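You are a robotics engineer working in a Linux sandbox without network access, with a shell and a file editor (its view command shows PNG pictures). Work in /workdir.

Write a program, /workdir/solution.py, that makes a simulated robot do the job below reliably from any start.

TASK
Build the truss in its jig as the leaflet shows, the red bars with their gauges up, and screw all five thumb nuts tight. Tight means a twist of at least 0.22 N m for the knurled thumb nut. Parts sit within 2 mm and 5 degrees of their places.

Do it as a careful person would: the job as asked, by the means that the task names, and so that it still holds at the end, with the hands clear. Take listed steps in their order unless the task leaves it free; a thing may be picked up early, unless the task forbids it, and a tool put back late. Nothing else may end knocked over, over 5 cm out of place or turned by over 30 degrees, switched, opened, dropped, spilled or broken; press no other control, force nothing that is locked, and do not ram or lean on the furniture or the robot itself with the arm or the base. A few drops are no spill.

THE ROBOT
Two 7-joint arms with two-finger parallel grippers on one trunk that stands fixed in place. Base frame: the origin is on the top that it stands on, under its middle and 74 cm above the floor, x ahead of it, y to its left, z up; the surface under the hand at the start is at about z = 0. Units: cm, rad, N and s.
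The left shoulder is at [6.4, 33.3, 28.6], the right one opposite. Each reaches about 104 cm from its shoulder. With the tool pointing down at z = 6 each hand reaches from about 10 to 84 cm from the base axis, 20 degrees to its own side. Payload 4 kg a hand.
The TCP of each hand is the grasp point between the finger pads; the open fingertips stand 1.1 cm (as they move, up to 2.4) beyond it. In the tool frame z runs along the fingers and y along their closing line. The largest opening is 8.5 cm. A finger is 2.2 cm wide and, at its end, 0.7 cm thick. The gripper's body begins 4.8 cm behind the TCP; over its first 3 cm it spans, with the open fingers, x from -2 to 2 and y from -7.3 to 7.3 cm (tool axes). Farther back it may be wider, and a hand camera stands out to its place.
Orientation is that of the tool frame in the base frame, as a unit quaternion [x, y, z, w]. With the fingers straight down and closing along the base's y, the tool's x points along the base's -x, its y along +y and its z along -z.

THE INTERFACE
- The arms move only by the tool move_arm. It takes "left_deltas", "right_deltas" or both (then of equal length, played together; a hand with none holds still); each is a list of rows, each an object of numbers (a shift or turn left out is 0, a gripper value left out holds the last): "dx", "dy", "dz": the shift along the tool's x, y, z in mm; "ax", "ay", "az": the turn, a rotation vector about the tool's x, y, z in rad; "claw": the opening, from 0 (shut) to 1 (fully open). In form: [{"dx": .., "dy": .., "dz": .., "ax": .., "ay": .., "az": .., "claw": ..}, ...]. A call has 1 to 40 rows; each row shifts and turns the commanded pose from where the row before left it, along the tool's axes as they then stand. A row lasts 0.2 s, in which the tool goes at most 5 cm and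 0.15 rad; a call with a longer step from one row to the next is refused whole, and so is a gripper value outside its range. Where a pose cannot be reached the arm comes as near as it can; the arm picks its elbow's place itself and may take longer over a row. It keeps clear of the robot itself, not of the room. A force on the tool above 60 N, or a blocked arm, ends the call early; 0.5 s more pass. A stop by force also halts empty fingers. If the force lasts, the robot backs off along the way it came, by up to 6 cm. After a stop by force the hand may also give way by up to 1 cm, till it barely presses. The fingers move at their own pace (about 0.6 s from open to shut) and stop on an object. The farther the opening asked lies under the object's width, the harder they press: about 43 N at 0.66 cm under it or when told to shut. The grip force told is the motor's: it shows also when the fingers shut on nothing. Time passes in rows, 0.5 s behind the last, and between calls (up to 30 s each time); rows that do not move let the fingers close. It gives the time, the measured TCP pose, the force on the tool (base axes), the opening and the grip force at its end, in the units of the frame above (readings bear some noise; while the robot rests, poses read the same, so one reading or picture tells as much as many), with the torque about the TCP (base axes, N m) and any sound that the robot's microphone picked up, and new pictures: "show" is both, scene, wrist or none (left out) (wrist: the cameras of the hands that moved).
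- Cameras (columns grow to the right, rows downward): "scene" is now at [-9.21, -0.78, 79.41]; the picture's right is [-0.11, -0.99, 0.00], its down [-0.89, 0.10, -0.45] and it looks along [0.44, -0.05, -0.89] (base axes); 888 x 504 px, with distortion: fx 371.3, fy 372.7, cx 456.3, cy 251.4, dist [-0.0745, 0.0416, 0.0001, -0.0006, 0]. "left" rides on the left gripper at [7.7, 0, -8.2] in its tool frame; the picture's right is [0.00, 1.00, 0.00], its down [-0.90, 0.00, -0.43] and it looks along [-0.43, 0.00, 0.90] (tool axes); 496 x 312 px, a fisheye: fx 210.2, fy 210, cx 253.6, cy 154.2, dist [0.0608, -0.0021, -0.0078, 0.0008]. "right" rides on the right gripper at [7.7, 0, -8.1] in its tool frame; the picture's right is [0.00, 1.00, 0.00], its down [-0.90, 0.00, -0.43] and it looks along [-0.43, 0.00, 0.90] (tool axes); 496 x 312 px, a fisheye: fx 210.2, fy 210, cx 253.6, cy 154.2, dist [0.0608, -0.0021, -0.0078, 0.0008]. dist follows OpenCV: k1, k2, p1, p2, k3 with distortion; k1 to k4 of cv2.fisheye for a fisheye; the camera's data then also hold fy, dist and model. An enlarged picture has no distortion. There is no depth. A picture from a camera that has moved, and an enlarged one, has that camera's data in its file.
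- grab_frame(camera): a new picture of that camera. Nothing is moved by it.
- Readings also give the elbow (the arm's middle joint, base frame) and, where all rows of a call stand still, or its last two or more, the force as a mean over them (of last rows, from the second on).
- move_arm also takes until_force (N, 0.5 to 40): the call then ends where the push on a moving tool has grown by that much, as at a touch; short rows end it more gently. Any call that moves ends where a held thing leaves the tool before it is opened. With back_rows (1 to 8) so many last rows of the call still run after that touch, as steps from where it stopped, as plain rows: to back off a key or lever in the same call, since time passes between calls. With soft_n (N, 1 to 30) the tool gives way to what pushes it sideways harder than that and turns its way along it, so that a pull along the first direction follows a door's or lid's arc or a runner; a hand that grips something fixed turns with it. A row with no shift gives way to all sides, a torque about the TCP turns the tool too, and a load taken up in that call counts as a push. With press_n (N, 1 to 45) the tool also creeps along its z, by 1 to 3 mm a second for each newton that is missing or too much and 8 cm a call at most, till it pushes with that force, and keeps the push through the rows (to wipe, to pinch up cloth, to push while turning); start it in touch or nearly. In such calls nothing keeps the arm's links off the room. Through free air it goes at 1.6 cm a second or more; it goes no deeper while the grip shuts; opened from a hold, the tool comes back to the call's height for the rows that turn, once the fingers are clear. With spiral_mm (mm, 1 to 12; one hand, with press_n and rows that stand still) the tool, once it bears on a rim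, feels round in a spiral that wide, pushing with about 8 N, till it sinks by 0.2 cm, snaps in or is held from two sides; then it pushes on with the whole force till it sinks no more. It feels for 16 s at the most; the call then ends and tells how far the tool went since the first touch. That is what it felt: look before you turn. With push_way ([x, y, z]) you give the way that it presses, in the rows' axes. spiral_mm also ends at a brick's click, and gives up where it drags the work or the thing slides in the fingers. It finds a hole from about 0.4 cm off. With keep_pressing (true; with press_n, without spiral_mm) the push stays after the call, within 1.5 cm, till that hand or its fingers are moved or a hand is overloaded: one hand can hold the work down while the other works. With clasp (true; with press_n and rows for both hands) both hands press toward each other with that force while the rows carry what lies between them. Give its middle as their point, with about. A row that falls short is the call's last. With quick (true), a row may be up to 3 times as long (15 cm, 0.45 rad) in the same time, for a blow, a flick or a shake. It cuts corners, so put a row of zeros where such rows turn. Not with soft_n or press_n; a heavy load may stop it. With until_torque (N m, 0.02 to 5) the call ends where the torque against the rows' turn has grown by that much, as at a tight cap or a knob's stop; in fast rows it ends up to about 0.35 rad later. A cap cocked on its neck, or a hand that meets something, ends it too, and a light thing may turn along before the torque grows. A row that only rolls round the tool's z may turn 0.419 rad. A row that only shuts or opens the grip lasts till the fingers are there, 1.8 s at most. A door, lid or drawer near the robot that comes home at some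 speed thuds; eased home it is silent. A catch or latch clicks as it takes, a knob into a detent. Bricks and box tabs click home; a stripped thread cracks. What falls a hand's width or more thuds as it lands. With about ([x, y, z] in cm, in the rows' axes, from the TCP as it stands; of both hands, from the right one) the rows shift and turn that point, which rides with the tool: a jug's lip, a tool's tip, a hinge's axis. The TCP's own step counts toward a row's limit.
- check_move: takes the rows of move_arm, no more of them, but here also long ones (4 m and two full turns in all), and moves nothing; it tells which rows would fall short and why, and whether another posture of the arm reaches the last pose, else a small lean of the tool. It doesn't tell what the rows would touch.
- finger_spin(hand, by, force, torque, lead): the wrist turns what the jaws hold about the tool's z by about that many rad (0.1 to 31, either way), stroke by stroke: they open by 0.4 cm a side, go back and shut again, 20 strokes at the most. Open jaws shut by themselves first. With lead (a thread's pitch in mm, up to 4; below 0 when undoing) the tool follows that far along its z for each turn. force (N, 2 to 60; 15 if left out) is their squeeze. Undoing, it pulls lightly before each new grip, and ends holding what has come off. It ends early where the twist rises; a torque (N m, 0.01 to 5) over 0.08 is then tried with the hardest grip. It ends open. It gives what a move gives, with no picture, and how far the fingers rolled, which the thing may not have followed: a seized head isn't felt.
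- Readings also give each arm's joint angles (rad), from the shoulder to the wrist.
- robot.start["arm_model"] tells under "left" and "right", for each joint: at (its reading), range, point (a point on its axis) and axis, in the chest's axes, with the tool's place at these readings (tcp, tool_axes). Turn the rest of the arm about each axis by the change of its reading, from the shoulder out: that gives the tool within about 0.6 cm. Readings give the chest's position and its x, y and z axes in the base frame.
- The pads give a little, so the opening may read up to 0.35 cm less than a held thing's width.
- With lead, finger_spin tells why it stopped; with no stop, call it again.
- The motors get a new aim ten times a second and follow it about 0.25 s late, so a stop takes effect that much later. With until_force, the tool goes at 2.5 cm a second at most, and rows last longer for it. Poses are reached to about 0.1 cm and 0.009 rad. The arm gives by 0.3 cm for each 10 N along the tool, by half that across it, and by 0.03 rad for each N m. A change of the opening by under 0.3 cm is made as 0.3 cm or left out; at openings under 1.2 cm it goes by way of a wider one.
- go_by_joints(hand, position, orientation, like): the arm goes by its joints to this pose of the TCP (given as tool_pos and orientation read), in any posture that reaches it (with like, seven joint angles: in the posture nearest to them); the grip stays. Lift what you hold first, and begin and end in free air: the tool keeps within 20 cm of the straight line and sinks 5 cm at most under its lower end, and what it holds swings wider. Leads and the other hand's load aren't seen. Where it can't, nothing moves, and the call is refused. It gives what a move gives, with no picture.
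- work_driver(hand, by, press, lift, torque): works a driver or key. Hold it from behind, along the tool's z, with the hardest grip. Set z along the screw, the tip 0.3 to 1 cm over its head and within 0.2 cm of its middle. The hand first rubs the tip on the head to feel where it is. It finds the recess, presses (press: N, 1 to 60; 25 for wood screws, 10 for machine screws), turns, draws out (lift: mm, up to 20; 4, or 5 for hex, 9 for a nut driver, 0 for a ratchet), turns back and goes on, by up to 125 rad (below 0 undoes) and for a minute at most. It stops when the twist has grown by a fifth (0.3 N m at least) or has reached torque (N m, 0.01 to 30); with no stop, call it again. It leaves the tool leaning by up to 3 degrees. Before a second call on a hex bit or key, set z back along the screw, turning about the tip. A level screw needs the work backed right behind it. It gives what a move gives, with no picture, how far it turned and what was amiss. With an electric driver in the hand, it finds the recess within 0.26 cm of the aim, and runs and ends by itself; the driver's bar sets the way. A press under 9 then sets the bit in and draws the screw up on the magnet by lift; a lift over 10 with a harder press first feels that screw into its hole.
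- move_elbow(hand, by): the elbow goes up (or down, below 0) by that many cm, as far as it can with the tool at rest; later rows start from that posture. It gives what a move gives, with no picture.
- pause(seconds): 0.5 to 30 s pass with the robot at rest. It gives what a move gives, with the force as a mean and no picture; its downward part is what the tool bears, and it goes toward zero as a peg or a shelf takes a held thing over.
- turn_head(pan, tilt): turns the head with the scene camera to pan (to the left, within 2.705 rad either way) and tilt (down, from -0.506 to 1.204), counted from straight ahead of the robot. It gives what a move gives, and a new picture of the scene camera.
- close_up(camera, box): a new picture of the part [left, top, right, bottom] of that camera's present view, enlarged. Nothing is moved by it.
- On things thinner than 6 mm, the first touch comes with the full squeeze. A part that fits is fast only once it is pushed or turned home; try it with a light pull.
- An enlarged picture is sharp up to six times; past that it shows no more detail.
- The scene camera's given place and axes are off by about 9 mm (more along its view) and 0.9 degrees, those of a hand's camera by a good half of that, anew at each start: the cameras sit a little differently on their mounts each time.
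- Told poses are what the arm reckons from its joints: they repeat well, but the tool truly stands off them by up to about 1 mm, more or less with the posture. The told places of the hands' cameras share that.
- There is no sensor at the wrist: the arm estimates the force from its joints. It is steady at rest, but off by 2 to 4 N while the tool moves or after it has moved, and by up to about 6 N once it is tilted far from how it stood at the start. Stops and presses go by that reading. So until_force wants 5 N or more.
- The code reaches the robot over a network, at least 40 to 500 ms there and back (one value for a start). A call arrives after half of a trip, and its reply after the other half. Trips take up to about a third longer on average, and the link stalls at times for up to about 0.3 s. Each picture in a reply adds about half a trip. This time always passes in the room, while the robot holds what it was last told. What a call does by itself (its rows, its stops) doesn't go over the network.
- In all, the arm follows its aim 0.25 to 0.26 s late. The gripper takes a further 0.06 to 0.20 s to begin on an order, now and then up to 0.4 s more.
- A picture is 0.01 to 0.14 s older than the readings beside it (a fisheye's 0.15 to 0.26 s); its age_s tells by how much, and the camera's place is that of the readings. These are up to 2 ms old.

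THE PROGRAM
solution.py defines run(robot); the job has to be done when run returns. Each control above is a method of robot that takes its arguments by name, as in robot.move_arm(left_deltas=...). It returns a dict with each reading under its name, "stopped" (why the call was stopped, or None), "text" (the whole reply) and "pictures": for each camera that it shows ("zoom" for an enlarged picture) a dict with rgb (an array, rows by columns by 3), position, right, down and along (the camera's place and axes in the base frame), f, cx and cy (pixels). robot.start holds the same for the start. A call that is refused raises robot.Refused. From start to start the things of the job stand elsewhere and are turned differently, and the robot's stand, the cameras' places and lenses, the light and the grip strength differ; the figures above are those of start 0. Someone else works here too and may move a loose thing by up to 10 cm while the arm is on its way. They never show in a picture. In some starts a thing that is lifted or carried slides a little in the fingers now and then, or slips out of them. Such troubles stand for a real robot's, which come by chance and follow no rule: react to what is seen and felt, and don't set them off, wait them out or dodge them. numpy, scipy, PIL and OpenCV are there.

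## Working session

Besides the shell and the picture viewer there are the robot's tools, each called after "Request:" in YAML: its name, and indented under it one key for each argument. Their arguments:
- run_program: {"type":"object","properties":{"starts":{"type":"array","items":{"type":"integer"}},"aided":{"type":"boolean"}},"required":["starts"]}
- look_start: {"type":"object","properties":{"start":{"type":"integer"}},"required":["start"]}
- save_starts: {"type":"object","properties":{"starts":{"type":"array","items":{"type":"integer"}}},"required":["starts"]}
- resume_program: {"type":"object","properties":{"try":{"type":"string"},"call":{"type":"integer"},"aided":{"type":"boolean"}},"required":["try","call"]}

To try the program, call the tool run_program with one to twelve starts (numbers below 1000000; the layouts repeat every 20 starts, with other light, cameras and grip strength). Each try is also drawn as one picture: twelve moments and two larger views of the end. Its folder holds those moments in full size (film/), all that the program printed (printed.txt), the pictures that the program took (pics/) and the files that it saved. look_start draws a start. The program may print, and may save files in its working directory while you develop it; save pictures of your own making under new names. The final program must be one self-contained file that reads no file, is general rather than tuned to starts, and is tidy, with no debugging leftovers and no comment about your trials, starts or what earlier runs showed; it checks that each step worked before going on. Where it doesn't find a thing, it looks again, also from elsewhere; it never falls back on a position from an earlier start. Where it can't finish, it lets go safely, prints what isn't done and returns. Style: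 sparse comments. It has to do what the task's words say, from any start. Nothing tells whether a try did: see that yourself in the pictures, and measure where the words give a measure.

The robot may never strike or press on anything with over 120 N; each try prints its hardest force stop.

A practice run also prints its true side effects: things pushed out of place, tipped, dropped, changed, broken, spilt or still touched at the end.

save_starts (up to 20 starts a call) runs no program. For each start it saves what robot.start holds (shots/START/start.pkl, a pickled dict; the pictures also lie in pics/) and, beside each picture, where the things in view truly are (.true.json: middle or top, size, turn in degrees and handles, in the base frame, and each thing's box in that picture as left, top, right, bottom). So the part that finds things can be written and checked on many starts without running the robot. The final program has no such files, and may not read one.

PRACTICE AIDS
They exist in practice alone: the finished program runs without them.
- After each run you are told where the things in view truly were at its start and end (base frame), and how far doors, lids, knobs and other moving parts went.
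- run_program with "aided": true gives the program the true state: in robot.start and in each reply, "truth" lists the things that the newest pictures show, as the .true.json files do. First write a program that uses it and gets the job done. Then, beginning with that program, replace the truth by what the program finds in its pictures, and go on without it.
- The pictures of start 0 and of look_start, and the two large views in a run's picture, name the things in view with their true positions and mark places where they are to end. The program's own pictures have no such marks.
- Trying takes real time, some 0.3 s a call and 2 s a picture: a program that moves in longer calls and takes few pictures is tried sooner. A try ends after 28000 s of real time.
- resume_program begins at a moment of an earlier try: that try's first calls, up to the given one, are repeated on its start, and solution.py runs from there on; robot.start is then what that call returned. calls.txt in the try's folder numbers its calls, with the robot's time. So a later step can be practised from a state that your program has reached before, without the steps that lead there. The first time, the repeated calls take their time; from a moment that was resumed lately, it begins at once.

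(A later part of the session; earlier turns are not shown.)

```bash
cd /workdir && sed -n 1,420p src/d_job.py
```

```text
# ---------------------------------------------------------------- the job

CARRY = 9.0                 # height of the TCP over the work
LOOK = 5.5                  # how far above a grasp the hand takes its close look
PITCH = 0.1
STROKE = 1.5 * PI
TIGHT = 0.4                 # N m
JIG_VIEWS = [(-1.8, 0, 4.4, 22), (-0.9, 9, 3, 13), (0.0, 0, 9, 20), (0.9, -9, 3, 13), (1.8, 0, 1, 16)]   # roll, x, y, z


@dataclass(eq=False)
class Seat:
    kind: Kind
    pose: np.ndarray        # in the jig's frame
    nodes: tuple = ()       # the plates that carry it
    filled: bool = False
    tight: bool = False


@dataclass(eq=False)
class Part:
    kind: Kind
    pose: np.ndarray
    support: float
    clutter: np.ndarray     # spots nearby that fingers should keep off


def leaflet():
    seats = [Seat(PLATE, shift(*node, BOARD_TOP)) for node in NODES]
    for kind, pairs in ((CHORD, [(0, 1), (1, 2), (3, 4)]), (PLAIN, [(3, 1), (4, 2)]), (GAUGED, [(0, 3), (1, 4)])):
        for a, b in pairs:
            dx, dy = NODES[b] - NODES[a]
            seats.append(Seat(kind, shift(*(NODES[a] + NODES[b]) / 2, PLATE_TOP) @ turn(z=np.arctan2(dy, dx)), (a, b)))
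    seats.append(Seat(HANGER, shift(0, -3.27, PLATE_TOP) @ turn(z=PI / 2), (1,)))
    return seats + [Seat(NUT, shift(*node, BAR_TOP), (i,)) for i, node in enumerate(NODES)]


SPARE_SPOTS = [Seat(NUT, shift(x, y, BOARD_TOP)) for x, y in [(13.6, 11.6), (-13.6, 11.6)]]


def seen_part(view, kind, fit):
    spots = np.vstack([ring(radius, 24, *fit.pose[:2, 3]) for radius in (2.9, 3.6, 4.3)])
    spots = np.c_[spots, np.full(len(spots), fit.pose[2, 3] + 0.7)]
    red, green, blue = np.log(sample(view.rgb, view.project(spots)) + 20).T
    cloth = (np.maximum(red, blue) - green > 0.25) & (sample(view.clear, view.project(spots)) > 0)
    return Part(kind, fit.pose, fit.support, spots[cloth])


def misfit(kind, pose, target):
    """How far any point of the part's outline is from its place: sideways, and in height."""
    offsets = apply(kind.like(pose, target), prism(kind.outline, 0, 0)) - apply(target, prism(kind.outline, 0, 0))
    return norm(offsets[:, :2]).max(), np.abs(offsets[:, 2]).max()


def hover(goal):
    """From here the camera sees both what the hand holds and where it belongs."""
    back = -2.5 * goal[:2, 0] / norm(goal[:2, 0])
    return shift(*back, max(CARRY - goal[2, 3], 3.0)) @ goal


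def open_gap(kind):
    return kind.width + 1.6


class Job:
    def __init__(self, robot):
        self.robot = robot
        self.arms = [Arm(robot, "left"), Arm(robot, "right")]
        self.seats = leaflet()
        self.plates = [seat.pose for seat in self.seats[:5]]    # as last seen in their nests
        self.loose = []
        self.jig = None
        self.back = 0.0         # the leaflet's foot stands behind this x
        self.scene_correction = np.eye(4)
        self.held = None        # arm, kind, pose in the tool, where it came from

    # ------------------------------------------------------------ planning

    def strain(self, arm, tool):
        """How ill a tool pose suits the arm and the room; infinite where it cannot be."""
        stretch = arm.stretch(tool)
        if not 24.9 < stretch < 71.5:
            return np.inf
        corners = apply(tool, HAND_CORNERS)
        room = min(corners[:, 2].min() - 4.0, norm(corners[:, :2] - (1, 0)).min() - 5.0,
                   (0.87 * (self.back - corners[:, 0]) + 0.5 * corners[:, 2] + 99 * (corners[:, 2] > 29)).min(),
                   *(norm(corners[:, :2] - other.shoulder[:2]).min() - 6.0 for other in self.arms))
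        roll, sideways, inward = arm.polar(tool)[3:]
        if room < 0 or abs(roll) > 2.7:
            return np.inf
        excess = np.maximum([2 - room, 27 - stretch, stretch - 62, abs(roll) - 2.0, inward], 0)
        return excess @ (0.4, 0.15, 0.06, 1.0, 1.5) + 0.06 * abs(roll) + 0.5 * abs(sideways)

    def placings(self, arm, seat, hold):
        """The part's poses at the seat, best first, each with its cost."""
        options = []
        for k in range(seat.kind.symmetry):
            place = self.jig @ seat.pose @ turn(z=2 * PI * k / seat.kind.symmetry)
            goal = place @ inv(hold)
            tools = [goal, hover(goal)]
            if seat.kind is NUT and seat.nodes:
                tools += [place @ turn(z=-angle) @ inv(hold) for angle in (0.8, 1.6, 2.4)]
            options.append((2 * np.mean([self.strain(arm, tool) for tool in tools]), place))
        return sorted(options, key=lambda option: option[0])

    def crowding(self, part, tool):
        """How near the open fingers would come to other things."""
        things = [apply(other.pose, other.kind.edges[:, :3]) for other in self.loose
                  if other is not part and apart(other.pose, part.pose) < 12]
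        things += [apply(self.jig @ seat.pose, seat.kind.edges[:, :3]) for seat in self.seats if seat.filled]
        points = apply(inv(tool), np.vstack(things + [part.clutter]))
        points = np.abs(points[points[:, 2] < fingertip(part.kind.width), :2])
        outside = np.maximum(points - (1.1, open_gap(part.kind) / 2 + 0.8), 0)
        return np.maximum(0.6 - norm(outside[points[:, 1] > part.kind.width / 2]), 0).max(initial=0.0)

    def pickings(self, part, seat):
        """Ways to take the part so that it can be put in the seat, best first."""
        options = []
        for arm in self.arms:
            for grasp, lean in grasps(part.kind):
                tool = part.pose @ grasp
                cost = self.strain(arm, tool) + self.strain(arm, shift(z=LOOK) @ tool)
                if cost == np.inf:
                    continue
                cost += 2.5 * lean + 0.4 * (lean > 0) + 6 * self.crowding(part, tool) + 1.5 * abs(tool[2, 1])
                cost += 1.0 if part.kind is NUT and lean else self.placings(arm, seat, inv(grasp))[0][0]
                cost += 0.004 * apart(arm.aim, tool) + 0.03 * norm(rotvec(inv(arm.aim) @ tool))
                if cost < np.inf:
                    options.append((cost, arm, grasp))
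        options.sort(key=lambda option: option[0])
        log('  options', len(options), [(round(c, 2), a.name, round(PI - tilt(g), 2)) for c, a, g in options[:3]])  #DEV
        return [option[1:] for option in options]

    def way(self, arm, goal, then=(), height=CARRY):
        """A clear path to the goal from which the arm can go on through the further poses, or None."""
        for other in self.arms:
            if other is not arm:
                self.park(other)
        middle = arm.from_polar(40.0, -0.9 * arm.side, 12.0, 0.0)
        for goals, level in (([goal], height), ([goal], height + 7), ([middle, goal], height)):
            path = arm.route(goals, level)
            if all(self.clear_of_leaflet(pose) for pose in path[1:-1]) and arm.can_follow(path + list(then)):
                return path
        log('  no way', arm.name, goal[:3, 3], arm.polar(goal))  #DEV
        return None

    def clear_of_leaflet(self, tool):
        x, _, z = apply(tool, HAND_CORNERS).T
        return ((x < self.back + 0.577 * z) | (z > 29)).all()

    def park(self, arm):
        home = arm.home()
        if apart(arm.aim, home) > 3 and arm.follow(arm.route([home], 16.0)):
            arm.unwind()
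            arm.follow(arm.route([home], 16.0))

    def straighten(self, arm):
        joints = arm.reading("joint angles")
        if abs(joints[2]) > 1.3 or abs(joints[4]) > 1.3:
            log('  straighten', joints)  #DEV
            arm.unwind()

    # ------------------------------------------------------------ finding

    def scene_view(self, offset, width):
        lens = self.robot.start["pictures"]["scene"]
        box = np.array([offset - width / 2, 0.04 - 0.28 * width, offset + width / 2, 0.04 + 0.28 * width])
        box = box * lens["f"] + [lens["cx"], lens["cy"]] * 2
        picture = self.robot.close_up(camera="scene", box=box.round().astype(int).tolist())["pictures"]["zoom"]
        view = View(picture, self.scene_correction)
        keep(view, None)  #DEV
        return view

    def set_jig(self, pose):
        self.jig = shift(*pose[:2, 3]) @ turn(z=heading(pose))
        self.back = max(self.back, solids_at(JIG, self.jig)[0][:, 0].max() + 0.5)

    def overlook(self, arm, roll, x=0.0, y=4.4, height=20.0):
        spot = apply(self.jig, [x, y, height])
        bearing = np.arctan2(*(spot - arm.shoulder)[1::-1])
        goal = shift(*spot) @ turn(z=bearing + roll) @ shift(x=-3.5) @ DOWN
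        radius, *rest = arm.polar(goal)
        path = self.way(arm, arm.from_polar(np.clip(radius, 26, 62), *rest))
        if path is None:
            return None
        arm.go(path, rest=2)
        return arm.look(WIDE_BOX)

    def spot_jig(self):
        for width in (1.1, 0.75, 1.6):
            fit = find_jig(self.scene_view(0.0, width))
            if fit:
                return self.set_jig(fit.pose)
        for arm in self.arms:
            for view in self.sweep(arm):
                fit = find_jig(view)
                if fit:
                    return self.set_jig(fit.pose)
        raise Trouble("the jig is not to be seen")

    def calibrate_hand(self, arm):
        views, fits = [], []
        for roll, *spot in 3 * JIG_VIEWS:
            view = self.overlook(arm, roll * arm.side, *spot)
            fit = view and find_jig(view, self.jig)
            if not fit or fit.support < 0.7:
                continue
            if misfit(JIG, fit.pose, self.jig)[0] > 4.0:
                views, fits = [], []
            self.set_jig(fit.pose)
            views, fits = views[-4:] + [view], fits[-4:] + [fit]
            if len(views) == len(JIG_VIEWS):
                correction, jig = calibrate(views, fits)
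                checks = [fit_pose(view, JIG, jig, STEADY) for view in views]
                log('cal', arm.name, correction[:3, 3], rotvec(correction), jig[:2, 3], round(heading(jig), 4), [(round(c.support, 2), round(misfit(JIG, c.pose, jig)[0], 2)) for c in checks])  #DEV
                if all(check.support > 0.7 and misfit(JIG, check.pose, jig)[0] < 0.4 for check in checks):
                    arm.correction = correction
                    return self.set_jig(jig)
        raise Trouble(f"the {arm.name} hand's camera does not make out the jig")

    def prepare(self):
        for arm in self.arms:
            arm.unwind()
        self.robot.turn_head(pan=0.0, tilt=1.1)
        self.spot_jig()
        for arm in self.arms[::-1]:
            self.calibrate_hand(arm)
        self.park(self.arms[0])
        view = self.scene_view(-apply(self.jig, [0, 4.4, 0])[1] / 88, 0.7)
        fit = find_jig(view, self.jig)
        if fit and misfit(JIG, fit.pose, self.jig)[0] < 6:
            self.scene_correction = calibrate([view], [fit], self.jig)[0]
        log('scene cal', fit and fit.support, self.scene_correction[:3, 3])  #DEV
        self.survey(KINDS)

    def is_built_in(self, part):
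        return any(seat.filled and seat.kind is part.kind and apart(self.jig @ seat.pose, part.pose) < 1.5
                   for seat in self.seats)

    def take_stock(self, view, kinds):
        for kind in kinds:
            for fit in find_parts(view, kind):
                part = seen_part(view, kind, fit)
                known = [other for other in self.loose if other.kind is kind and apart(other.pose, part.pose) < 2]
                if not self.is_built_in(part) and not known:
                    self.loose.append(part)
                    log('  found', kind.name, part.pose[:3, 3], round(tilt(part.pose), 2), round(fit.support, 2))  #DEV
                    if fit.support > 0.86:
                        self.back = max(self.back, solids_at(kind, part.pose)[0][:, 0].max())

    def survey(self, kinds):
        for arm in self.arms:
            self.park(arm)
        self.loose = [part for part in self.loose if part.kind not in kinds]
        for offset in (-0.32, 0.32):
            self.take_stock(self.scene_view(offset, 0.9), kinds)

    def sweep(self, arm):
        """Hand camera views of the table round the arm's foot."""
        for radius, outward in ((29, 1.0), (29, 0.4), (40, 0.3), (29, -0.3), (29, -0.9), (42, -0.8)):
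            path = self.way(arm, arm.from_polar(radius, outward * arm.side, 21.0, 0.0))
            if path:
                arm.go(path, gap=OPENING, rest=2)
                yield arm.look(WIDE_BOX)

    def candidates(self, kind):
        def of_kind():
            return [part for part in self.loose if part.kind is kind]

        if not of_kind():
            self.survey([kind])
        for arm in self.arms if kind in (PLATE, HANGER) else self.arms[::-1]:
            views = self.sweep(arm)
            while not of_kind() and (view := next(views, None)):
                self.take_stock(view, [kind])
        on_jig = lambda part: cv2.pointPolygonTest(
            JIG.outline.astype(np.float32), (inv(self.jig) @ part.pose)[:2, 3].tolist(), False) > 0
        return sorted(of_kind(), key=lambda part: (not on_jig(part), part.support < 0.87, apart(part.pose, self.jig)))

    def built(self, but=()):
        return [solid for seat in self.seats if seat.filled and seat not in but
                for solid in solids_at(seat.kind, self.jig @ seat.pose)]

    def locate(self, view, seat, hidden):
        """Where the seat is in this close view, going by the jig and by the plates that carry it."""
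        fit = fit_pose(view, JIG, self.jig, STEADY, 0.6, view.without(self.built() + hidden), self.jig @ seat.pose)
        log('   jig', round(fit.support, 2), round(fit.seen, 2), (fit.pose @ seat.pose - self.jig @ seat.pose)[:3, 3], rotvec(inv(self.jig) @ fit.pose))  #DEV
        if fit.support < 0.55:
            return None
        if misfit(JIG, fit.pose, self.jig)[0] > 0.35:
            self.set_jig(fit.pose)
        for node in seat.nodes:
            nest = self.seats[node]
            plate = fit_pose(view, PLATE, fit.pose @ nest.pose, (0.1, 0.1, 0.02, 0.003, 0.003, 0.05), 0.15,
                             view.without(self.built(self.seats[:5]) + hidden))
            if plate.support > 0.6 and plate.seen > 0.3:
                self.plates[node] = inv(fit.pose) @ plate.pose
            log('   plate', node, round(plate.support, 2), round(plate.seen, 2), (inv(nest.pose) @ self.plates[node])[:3, 3], round(heading(inv(nest.pose) @ self.plates[node]), 3))  #DEV
        if len(seat.nodes) < 2:
            carried = [self.plates[node] @ inv(self.seats[node].pose) for node in seat.nodes]
            return fit.pose @ (carried[0] if carried else np.eye(4)) @ seat.pose
        a, b = (apply(self.plates[node] @ inv(self.seats[node].pose) @ seat.pose, [x, 0, 0])
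                for node, x in zip(seat.nodes, (-5, 5)))
        return fit.pose @ shift(*(a + b) / 2) @ turn(z=np.arctan2(b[1] - a[1], b[0] - a[0]))

    def refind_jig(self, arm):
        for roll in (0.0, 1.2, -1.2):
            view = self.overlook(arm, roll)
            fit = view and find_jig(view, self.jig)
            if fit:
                log('  jig again', fit.support, fit.pose[:3, 3] - self.jig[:3, 3])  #DEV
                return self.set_jig(fit.pose)
        raise Trouble("the jig is not where it was")

    def feel_hold(self, view):
        """Measures how the part sits in the fingers."""
        arm, kind, hold, origin = self.held
        guess = view.tool @ hold
        frame = view.tool @ shift(z=hold[2, 3] - kind.face)
        slid = [frame @ shift(x, 0, z) @ turn(y=pitch) @ inv(frame) @ guess for x, z, pitch in
                [(0, 0, 0), (0.7, 0, 0), (-0.7, 0, 0), (0, 0.5, 0), (0, 0, 0.15), (0, 0, -0.15), (0, 0, 0.35), (0, 0, -0.35)]]
        fit = best_fit(view, kind, guess, slid, slack=(0.6, 0.1, 0.4, 0.015, 0.2, 0.02), search=0.5, frame=frame)
        log('   hold', round(fit.support, 2), round(fit.seen, 2), (inv(view.tool) @ fit.pose - hold)[:3, 3], rotvec(inv(view.tool) @ fit.pose @ inv(hold)), 'gap', arm.gap)  #DEV
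        if fit.support < 0.55 or arm.gap < kind.width - 0.5:
            raise Trouble(f"the {kind.name} is not in the fingers as it was")
        hold = inv(view.tool) @ kind.like(fit.pose, guess)
        self.held = arm, kind, hold, origin
        return hold

    # ------------------------------------------------------------ handling

    def approach(self, part, seat):
        for arm, grasp in self.pickings(part, seat)[:8]:
            self.straighten(arm)
            path = self.way(arm, shift(z=LOOK) @ part.pose @ grasp, [part.pose @ grasp])
            if path:
                arm.go(path, gap=open_gap(part.kind), rest=2)
                return arm, grasp
        self.loose.remove(part)
        raise Trouble(f"a {part.kind.name} lies out of reach")

    def look_again(self, arm, part):
        kind = part.kind
        self.loose.remove(part)
        view = arm.look()
        fit = fit_loose(view, kind, part.pose)
        fits = [fit] if fit and fit.support > 0.88 else find_parts(view, kind)
        if not fits:
            view = arm.look(WIDE_BOX)
            fits = find_parts(view, kind)
        parts = [found for found in (seen_part(view, kind, fit) for fit in fits) if not self.is_built_in(found)]
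        if not parts:
            raise Trouble(f"a {kind.name} is not where it was seen")
        found = min(parts, key=lambda found: apart(found.pose, part.pose))
        found.pose = kind.like(found.pose, part.pose)
        log('   look', round(found.support, 2), found.pose[:3, 3], (found.pose - part.pose)[:3, 3], rotvec(inv(part.pose) @ found.pose), round(tilt(found.pose), 3))  #DEV
        if tilt(found.pose) < 0.035:
            found.pose = levelled(found.pose)
        self.loose = [other for other in self.loose if other.kind is not kind or apart(other.pose, found.pose) > 2]
        self.loose.append(found)
        return found

    def reach_for(self, seat):
        """Brings an open hand over a part for the seat."""
        parts = self.candidates(seat.kind)
        if not parts:
            raise Trouble(f"no {seat.kind.name} is to be found")
        part = parts[0]
        for _ in range(4):
            arm, grasp = self.approach(part, seat)
            planned, part = part.pose @ grasp, self.look_again(arm, part)
            goal = part.pose @ grasp
            if apart(goal, planned) < 2 and norm(rotvec(inv(planned) @ goal)) < 0.2 and arm.stretch(goal) > 24.6:
                return arm, part, grasp
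        raise Trouble(f"a {seat.kind.name} does not keep its place")

    def take(self, arm, part, grasp):
        kind, goal = part.kind, part.pose @ grasp
        arm.go([part.pose @ shift(z=2.8) @ grasp])
        if arm.follow([goal], step=0.45, until_force=9):
            if arm.tool[2, 3] - goal[2, 3] > 0.35:
                raise Trouble(f"the fingers met something beside a {kind.name}")
            arm.follow([shift(z=0.12) @ arm.aim])
        arm.grip(kind.width - 0.9)
        self.loose.remove(part)
        log('  grip', arm.name, arm.gap, arm.reading('gripper_force'), (inv(goal) @ arm.tool)[:3, 3], arm.reading('force'), arm.reading('joint angles'))  #DEV
        if not -0.45 < arm.gap - kind.width < 0.3:
            raise Trouble(f"the fingers did not close on a {kind.name}")
        self.held = arm, kind, inv(grasp), part.pose

    def lower(self, arm, goal, lead_in, force):
        """Lines up just over the goal and goes down till the part bears."""
        arm.go([shift(z=lead_in + 1.3) @ goal, shift(z=lead_in + 0.3) @ goal], step=0.5, rest=2, until_force=12)
        log('   pre', (arm.tool - goal)[:3, 3], rotvec(inv(goal) @ arm.tool))  #DEV
        arm.follow([shift(z=lead_in + 0.1) @ goal, shift(z=-0.025 * force) @ goal], step=0.13, until_force=force)
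        log('   low', (arm.tool - goal)[:3, 3], rotvec(inv(goal) @ arm.tool), arm.reading('force'), arm.reading('joint angles'))  #DEV

    def let_go(self):
        arm, kind = self.held[:2]
        arm.grip(kind.width + 1.1)
        self.held = None
        arm.follow([shift(z=2.2) @ arm.aim], step=1.2)

    def put_back(self):
        arm, kind, hold, origin = self.held
        goal = origin @ inv(hold)
        path = self.way(arm, shift(z=2.5) @ goal)
        if not path or arm.follow(path):
            goal = shift(z=2.0 - arm.aim[2, 3]) @ arm.aim
        arm.follow([goal], step=0.3, until_force=7)
        self.let_go()

    def bring_over(self, seat):
        """Takes the held part to just above the seat and sights both."""
        arm, kind = self.held[:2]
        for _ in range(3):
            hold = self.held[2]
            for cost, place in self.placings(arm, seat, hold)[:4]:
```

```bash
cd /workdir && sed -n 421,900p src/d_job.py; cat dev/spy.py; cat dev/data.py
```

```text
                path = cost < np.inf and self.way(arm, hover(place @ inv(hold)), [place @ inv(hold)])
                if path:
                    break
            else:
                raise Trouble(f"the {kind.name} cannot be brought to its place in this grip")
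            arm.go(path, step=3.0, rest=2)
            view = arm.look()
            hold = self.feel_hold(view)
            target = self.locate(view, seat, solids_at(kind, view.tool @ hold))
            if target is not None:
                return kind.like(target, place)
            self.refind_jig(arm)
        raise Trouble("the jig cannot be made out")

    def sight(self, arm, seat, lift=0.0):
        """The pose and height over its place of the part in the seat, or None if it does not sit square there."""
        kind, view = seat.kind, arm.look()
        target = self.locate(view, seat, solids_at(kind, shift(z=lift) @ self.jig @ seat.pose))
        if target is None:
            return None
        guess = shift(z=lift) @ target
        fit = best_fit(view, kind, guess, [shift(z=z) @ guess for z in (0, 0.25, -0.25)], search=0.2,
                       slack=(0.2, 0.2, 0.3, 0.02 if kind in BARS else 0.05, 0.05, 0.05))
        sideways, upward = misfit(kind, fit.pose, target)
        log('   sight', round(fit.support, 2), round(fit.seen, 2), round(sideways, 2), round(upward, 2), (fit.pose - target)[:3, 3], round(tilt(fit.pose), 3))  #DEV
        square = tilt(fit.pose) < 0.12 if kind is NUT else upward < 0.3
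        if fit.support < 0.55 or sideways > 0.3 or not square or not has_colour(view, kind, fit.pose, 0.0):
            return None
        return levelled(fit.pose), (fit.pose - target)[2, 3]

    def note_loose(self, kind, pose):
        self.loose.append(Part(kind, pose, 1.0, np.zeros((0, 3))))

    def insert(self, seat):
        arm, kind = self.held[:2]
        for _ in range(3):
            target = self.bring_over(seat)
            goal = target @ inv(self.held[2])
            self.lower(arm, goal, 0.56, 20)
            view = arm.look()
            height = misfit(kind, view.tool @ self.feel_hold(view), target)[1]
            _t = self.locate(view, seat, solids_at(kind, view.tool @ self.held[2]))  #DEV
            log('   height', round(height, 2), _t is not None and (inv(view.tool) @ _t - self.held[2])[:3, 3], (inv(goal) @ arm.tool)[:3, 3])  #DEV
            if height < 0.27:
                break
            arm.go([shift(z=2.0) @ arm.aim], step=0.5)
        else:
            raise Trouble(f"the {kind.name} does not go in")
        arm.follow([shift(z=arm.tool[2, 3] + 0.05 - arm.aim[2, 3]) @ arm.aim])
        self.let_go()
        arm.follow([hover(goal)], gap=OPENING * 0.8, rest=2)
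        seat.filled = self.sight(arm, seat) is not None
        if not seat.filled:
            log('TROUBLE not seated')  #DEV
            self.note_loose(kind, target)

    def stage_nut(self):
        """Sets a nut that was taken aslant down where it can be taken upright."""
        arm, _, hold, _ = self.held
        spots = [spot for spot in SPARE_SPOTS
                 if all(apart(part.pose, self.jig @ spot.pose) > 5.5 for part in self.loose)] or SPARE_SPOTS
        spot = min(spots, key=lambda spot: self.placings(arm, spot, hold)[0][0]
                   + self.placings(arm, spot, DOWN @ shift(z=-3))[0][0] + 0.02 * apart(self.jig @ spot.pose, arm.aim))
        target = self.bring_over(spot)
        self.lower(arm, target @ inv(self.held[2]), 0.1, 7)
        self.let_go()
        self.note_loose(NUT, target)

    def start_nut(self, seat):
        arm = self.held[0]
        for _ in range(3):
            target = self.bring_over(seat)
            hold = self.held[2]
            if PI - tilt(hold) > 0.075:
                return self.stage_nut()
            self.lower(arm, target @ inv(hold), STUD_TOP - BAR_TOP, 12)
            height = (arm.tool @ hold - target)[2, 3]
            log('   nut height', round(height, 2))  #DEV
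            if height < STUD_TOP - BAR_TOP - 0.06:
                break
            arm.go([shift(z=2.0) @ arm.aim], step=0.5)
        else:
            raise Trouble("the nut does not go on its stud")
        turns = [target @ shift(z=height - 0.15 - PITCH * angle / (2 * PI)) @ turn(z=-angle) @ inv(hold)
                 for angle in np.arange(1, 23) * 0.14]
        arm.follow(list(takewhile(lambda tool: self.strain(arm, tool) < np.inf, turns)) or turns[:1], until_torque=0.25)
        log('   started', (arm.tool @ hold - target)[:3, 3], arm.reading('force'))  #DEV
        self.let_go()
        sighting = self.sight_nut(arm, seat, shift(z=height) @ target)
        if sighting:
            self.screw_home(arm, seat, *sighting)
        else:
            log('TROUBLE nut not on')  #DEV
            self.note_loose(NUT, shift(z=height) @ target)

    def over_nut(self, arm, nut, roll):
        bearing = np.arctan2(*(nut[:3, 3] - arm.shoulder)[1::-1])
        return shift(*nut[:3, 3]) @ shift(z=0.65 + fingertip(NUT.width)) @ turn(z=bearing + roll) @ DOWN

    def sight_nut(self, arm, seat, nut):
        rolls = sorted(np.arange(-2.4, 2.5, 0.4), key=lambda roll: abs(roll - arm.polar(arm.aim)[3]))
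        views = (hover(self.over_nut(arm, nut, roll)) for roll in rolls)
        arm.go(arm.route([next((pose for pose in views if self.strain(arm, pose) < 2), arm.aim)], 0.0), gap=5.0, rest=2)
        return self.sight(arm, seat, nut[2, 3] - BAR_TOP)

    def stroke_range(self, arm, nut):
        """The longest run of rolls, high to low, that the hand can sweep over the nut."""
        for length in np.arange(STROKE, 1.0, -PI / 4):
            for middle in sorted(np.arange(-1.8, 1.9, 0.3), key=abs):
                rolls = middle + np.linspace(length / 2, -length / 2, round(length / (PI / 8)) + 1)
                tools = [self.over_nut(arm, nut, roll) for roll in rolls]
                if all(self.strain(arm, tool) < np.inf for tool in tools):
                    path = arm.route([shift(z=2.2) @ tools[0]], 0.0)
                    if arm.can_follow(path + tools[::2]):
                        arm.go(path, gap=4.0)
                        return rolls
        raise Trouble("the hand cannot turn over a nut")

    def run_down(self, arm, nut, height):
        """Turns the nut stroke by stroke till it bears."""
        rolls = self.stroke_range(arm, nut)
        if arm.follow([self.over_nut(arm, nut, rolls[0])], step=0.45, until_force=10):
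            raise Trouble("the fingers met something beside a nut")
        sunk, strokes = 0.0, int((height + 0.25) / PITCH * 2 * PI / np.ptp(rolls)) + 1
        for _ in range(strokes):
            feed = float(np.clip(height - sunk, 0, PITCH * np.ptp(rolls) / (2 * PI)))
            sunk += feed
            arm.grip(2.3)
            stopped = arm.send([{"az": PI / 8, "dz": 10 * feed / (len(rolls) - 1)} for _ in rolls[1:]], until_torque=0.2)
            log('   stroke', (arm.tool - self.over_nut(arm, nut, 0))[:3, 3], round(arm.polar(arm.tool)[3], 2), arm.gap, arm.reading('gripper_force'), arm.reading('force'), arm.reading('joint angles'))  #DEV
            if stopped:
                break
            if arm.send([{"claw": 3.6 / OPENING}] + [{"az": -PI / 8} for _ in rolls[1:]]):
                break
        arm.grip(3.8)
        arm.aim = arm.tool
        return shift(z=-sunk) @ nut, rolls.mean()

    def screw_home(self, arm, seat, nut, height):
        seat.filled = True
        for _ in range(3):
            nut, roll = self.run_down(arm, nut, height)
            arm.follow([self.over_nut(arm, nut, angle) for angle in np.linspace(arm.polar(arm.aim)[3], roll, 4)])
            arm.note(self.robot.finger_spin(hand=arm.name, by=1.5, force=30, torque=TIGHT, lead=10 * PITCH))
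            tight = "torque asked" in arm.reply["text"]
            log('   spin', arm.reply['stopped'], arm.reply['text'][:200].replace('\n', '|'))  #DEV
            arm.aim = arm.tool
            arm.grip(4.2)
            arm.follow([shift(z=2.2) @ arm.aim], step=1.2)
            nut, height = self.sight_nut(arm, seat, nut) or (nut, nut[2, 3] - BAR_TOP)
            if tight and height < 0.2:
                seat.tight = True
                return
        raise Trouble("a nut does not come tight")

    def fill(self, seat):
        arm, part, grasp = self.reach_for(seat)
        if apart(part.pose, self.jig @ seat.pose) < 0.8:
            sighting = self.sight(arm, seat, part.pose[2, 3] - BAR_TOP if seat.kind is NUT else 0.0)
            if sighting:
                seat.filled = True
                return self.screw_home(arm, seat, *sighting) if seat.kind is NUT else None
        self.take(arm, part, grasp)
        if seat.kind is not NUT:
            self.insert(seat)
        elif PI - tilt(grasp) > 0.075:
            self.stage_nut()
        else:
            self.start_nut(seat)

    def stand_back(self):
        """Puts down what is held and takes both hands off the work."""
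        if self.held and self.held[0].gap > self.held[1].width - 0.5:
            self.put_back()
        self.held = None
        for arm in self.arms:
            if arm.aim[2, 3] < CARRY - 1:
                arm.grip(max(arm.gap + 0.8, 2.0))
                arm.follow([shift(z=CARRY - arm.aim[2, 3]) @ arm.aim], step=1.2)

    def build(self):
        self.prepare()
        for seat in self.seats:
            for _ in range(8):
                log('seat', self.seats.index(seat), seat.kind.name)  #DEV
                try:
                    self.fill(seat)
                except (Trouble, self.robot.Refused) as trouble:
                    print(f"Trying again: {trouble}.")
                    log('TROUBLE', trouble)  #DEV
                    self.stand_back()
                    self.survey([seat.kind])
                if seat.filled:
                    break
            else:
                raise Trouble(f"a {seat.kind.name} could not be fitted")

    def report(self):
        missing = [f"a {seat.kind.name} is not {'tight' if seat.filled else 'in its place'}" for seat in self.seats
                   if not (seat.tight if seat.kind is NUT else seat.filled)]
        print(f"Not done: {len(missing)} {missing[0]}." if missing else "The truss is built and its five nuts are tight.")


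def run(robot):
    robot = Spy(robot)  #DEV
    job = Job(robot)
    try:
        job.build()
    except (Trouble, robot.Refused) as trouble:
        print(f"Giving up: {trouble}.")
    finally:
        job.stand_back()
        for arm in job.arms:
            job.park(arm)
        job.report()


import pickle as _pickle, time as _time
np.set_printoptions(precision=3, suppress=True, linewidth=250, legacy='1.25')
_S = {'n': 0, 'clock': 0.0}
def log(*a):
    with open('log.txt', 'a') as f:
        print('%d/%.0f' % (_S['n'], _S['clock']), *a, file=f)
def keep(view, arm):
    with open('views.pkl', 'ab') as f:
        _pickle.dump(dict(n=_S['n'], pose=view.pose, told=view.told, tool=view.tool, f=view.f, centre=view.centre, gap=arm and arm.gap), f)
class Spy:
    def __init__(self, robot):
        self._r = robot; self.start = robot.start; self.Refused = robot.Refused
    def __getattr__(self, name):
        def call(**k):
            try:
                r = getattr(self._r, name)(**k)
            except self.Refused as e:
                log('   REFUSED', name, e); raise
            _S['n'] += 1; _S['clock'] = r.get('clock', _S['clock'])
            extra = [l for l in r['text'].splitlines() if any(w in l.lower() for w in ('sound', 'heard', 'microphone', 'thud', 'crack'))]
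            if extra: log('   SOUND', extra)
            if name == 'check_move' and 'short' in r['text']: log('   check:', r['text'][:260].replace('\n', '|'))
            return r
        return call
import sys, pickle, json, time
sys.path.insert(0,'/workdir/dev')
from lib import *
np.set_printoptions(precision=3, suppress=True, linewidth=160)
def load(s, run='006'):
    out=[]
    for cam, what, d in pickle.load(open(f'/workdir/runs/{run}_start{s}/views.pkl','rb')):
        v=View.__new__(View); v.__dict__.update(d); v.rgb=v.rgb.astype(np.float32); v.tints={}
        out.append((cam,what,v))
    return out
def truth(s):
    T={}
    for c in ('scene','left','right'):
        for t in json.load(open(f'/workdir/shots/{s%20}/pics/000_{c}.true.json'))['things']:
            T[(t['name'],tuple(t['centre']))]=t
    return list(T.values())
NAME={'gusset plate':PLATE,'chord bar':CHORD,'plain bar':PLAIN,'gauged bar':GAUGED,'load hanger':HANGER,'knurled thumb nut':NUT,'truss jig':JIG}
def draw(view, items, scale=1):
    im=np.ascontiguousarray(view.rgb.clip(0,255).astype(np.uint8))
    if scale!=1: im=cv2.resize(im,None,fx=scale,fy=scale,interpolation=cv2.INTER_CUBIC)
    for kind,pose,col,*txt in items:
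        px=(view.project(facing_edges(view,kind,pose)[:,:3])+0.5)*scale-0.5
        for p in px:
            if abs(p).max()<5000: cv2.circle(im,(int(round(p[0])),int(round(p[1]))),1 if scale>1 else 0,col,-1)
        if txt:
            c=px.mean(0)
            cv2.putText(im,txt[0],(int(c[0])-10,int(c[1])),0,0.4,(0,0,0),3); cv2.putText(im,txt[0],(int(c[0])-10,int(c[1])),0,0.4,col,1)
    return im
def sheet(ims, cols, path, scale=1.0):
    ims=[cv2.resize(i,None,fx=scale,fy=scale,interpolation=cv2.INTER_AREA) if scale!=1 else i for i in ims]
    h=max(i.shape[0] for i in ims); w=max(i.shape[1] for i in ims)
    rows=(len(ims)+cols-1)//cols
    W=np.zeros((h*rows,w*cols,3),np.uint8)
    for k,i in enumerate(ims): W[(k//cols)*h:(k//cols)*h+i.shape[0],(k%cols)*w:(k%cols)*w+i.shape[1]]=i
    cv2.imwrite(path,W[...,::-1])
S6=[0,1,3,4,5,10,13,17]
import glob, os
def views(run):
    d=glob.glob(f'/workdir/runs/{run}')[0]; out=[]
    with open(d+'/views.pkl','rb') as f:
        while True:
            try: out.append(pickle.load(f))
            except EOFError: break
    pics=sorted(glob.glob(d+'/pics/*_zoom.png'),key=lambda p:int(os.path.basename(p).split('_')[0]))
    for m,p in zip(out,pics): m['file']=p
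    if len(out)!=len(pics): print('count mismatch',len(out),len(pics))
    return {m['n']:m for m in out}
def view(m):
    j=json.load(open(m['file'][:-3]+'json')); j['rgb']=cv2.imread(m['file'])[...,::-1]
    v=View(j,np.eye(4)); assert norm(v.told[:3,3]-m['told'][:3,3])<0.01
    v.pose=m['pose']; v.tool=m['tool']
    if v.tool is not None: v.clear=v.without(apply(v.tool,s) for s in hand_solids(m['gap']))
    return v
def true_jig(s):
    tj=[t for t in truth(s) if t['name']=='truss jig'][0]
    return shift(*tj['centre'][:2])@turn(z=np.radians(tj['yaw']))@shift(y=-4.4)
def crop(v,items,c,hw,hh,scale):
    im=draw(v,items,scale); p=((v.project(np.array(c,float))+.5)*scale).astype(int)
    im=np.pad(im,((600,600),(600,600),(0,0)))
    return im[p[1]+600-hh:p[1]+600+hh,p[0]+600-hw:p[0]+600+hw]
```

```bash
cd /workdir && cat dev/t_res.py; echo ------; cat dev/holds.py; echo -----; cat dev/ins.py; ls runs; ls runs/010_start0 | head; ls runs/010_start0/pics | wc -l; ls dev
```

```text
from data import *
import re
def nums(s): return [float(x) for x in re.findall(r'-?\d+\.?\d*(?:e-?\d+)?',s)]
K={k.name:k for k in KINDS}; Z={PLATE:.8,NUT:.8,HANGER:1.6,CHORD:1.8,PLAIN:1.8,GAUGED:1.8}
R={}; ZZ={}
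for run in ('010_start0','010_start3','010_start14','010_start17'):
    V=views(run)
    for l in open(f'../runs/{run}/log.txt'):
        w=l.split(); n=int(w[0].split('/')[0])
        if w[1]=='seat': k=K[' '.join(w[3:5])]
        if w[1]!='look': continue
        a=nums(' '.join(w[2:])); v=view(V[n])
        if a[-1]>0.1 or abs(a[2])<12 or abs(a[3]-Z[k]-.3)>0.6: continue
        F=[f for f in find_parts(v,k) if norm(f.pose[:2,3]-a[1:3])<1]
        if not F: print('none',run,n); continue
        f=F[0]; ZZ.setdefault((k.name,run[4:]),[]).append((f.pose[2,3]-Z[k],tilt(f.pose),f.support))
        p=levelled(f.pose); p[:3,3]=v.on_plane(v.project(apply(p,[0,0,k.face])),Z[k]+k.face)[0]-[0,0,k.face]
        f=fit_pose(v,k,p,(1,1,.001,.001,.001,.1),0.1)
        e=facing_edges(v,k,f.pose); px=v.project(e[:,:3]); vis=sample(v.clear,px)>0
        tg,nm,fd=trace_edges(v,e,None,2.5)
        per=((v.project(e[:,:3]+0.01*np.cross([0,0,1],e[:,3:6]))-px)*nm).sum(1)*100
        off=((tg-px)*nm).sum(1)/per; ray=v.pose[:3,3]-e[:,:3]; ray/=ray[:,2:]; fc=ray[:,0]*e[:,4]-ray[:,1]*e[:,3]
        m=apply(inv(f.pose),e[:,:3])
        for i in np.where(vis&fd)[0]:
            tag=('end' if abs(m[i,0])>4.65 and e[i,6]>1 else 'x' if k is HANGER and abs(m[i,0])>2.4 else '')
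            R.setdefault((k.name,float(e[i,6]),tag),{}).setdefault('near' if fc[i]>.15 else 'far' if fc[i]<-.15 else 'side',[]).append(off[i])
for k,d in sorted(R.items()): print(k,{a:round(float(np.median(b)),3) for a,b in sorted(d.items())})
for k,a in sorted(ZZ.items()): print(k,len(a),np.median(a,0),np.std(a,0)[0].round(2))
------
import sys,re,numpy as np
np.set_printoptions(precision=3,suppress=True,linewidth=200)
def nums(s): return [float(x) for x in re.findall(r'-?\d+\.?\d*(?:e-?\d+)?',s)]
for d in sys.argv[1:]:
    R={}; fresh=False
    for l in open(d+'/log.txt'):
        w=l.split(); rest=' '.join(w[2:])
        if w[1]=='seat': kind=w[4]
        if w[1]=='look': look=nums(rest)
        if w[1]=='grip': arm=w[2][0]; fresh=True; gz=nums(rest)[4]
        if w[1]=='hold' and fresh:
            fresh=False; h=nums(rest)
            if look[-1]<0.1: R.setdefault((kind,arm),[]).append([look[0],look[3],gz,h[0],*h[2:5],h[6]])
    for k,a in R.items(): print(d[-7:],k,len(a),'sup,lookz,gripdz,hsup,dx,dy,dz,pitch',np.median(a,0))
-----
import sys,glob
for d in sys.argv[1:]:
    out=[]; seat=arm=''; cnt={}
    for l in open(d+'/log.txt'):
        w=l.split()
        if w[1]=='seat': seat=w[2]
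        if w[1]=='grip': arm=w[2][0]
        if w[1]=='height':
            cnt[seat]=cnt.get(seat,0)+1
            if cnt[seat]<=2: out.append(f"{w[0].split('/')[0]} s{seat}{arm} "+' '.join(w[2:]).replace('[ ','[').replace(' ]',']'))
    print(d,cnt); print('\n'.join(out[:int(__import__('os').environ.get('N',99))]))
002_start19
003_start19
004_start19
005_start19
006_start0
006_start1
006_start10
006_start13
006_start17
006_start3
006_start4
006_start5
007_start0
007_start3
008_start0
008_start17
008_start3
009_start0
010_start0
010_start14
010_start17
010_start3
calls.txt
film
film.png
log.txt
pics
printed.txt
solution.py
views.pkl
484
__pycache__
base.py
cal6.pkl
collect.py
data.py
geo.py
holds.py
ins.py
leaf.py
lib.py
m1.py
m2.py
m3.py
mk.sh
spy.py
t.py
t1.py
t_cal.py
t_cam.py
t_cand.py
t_col.py
t_find.py
t_look.py
t_parts.py
t_res.py
x_ins.py
```

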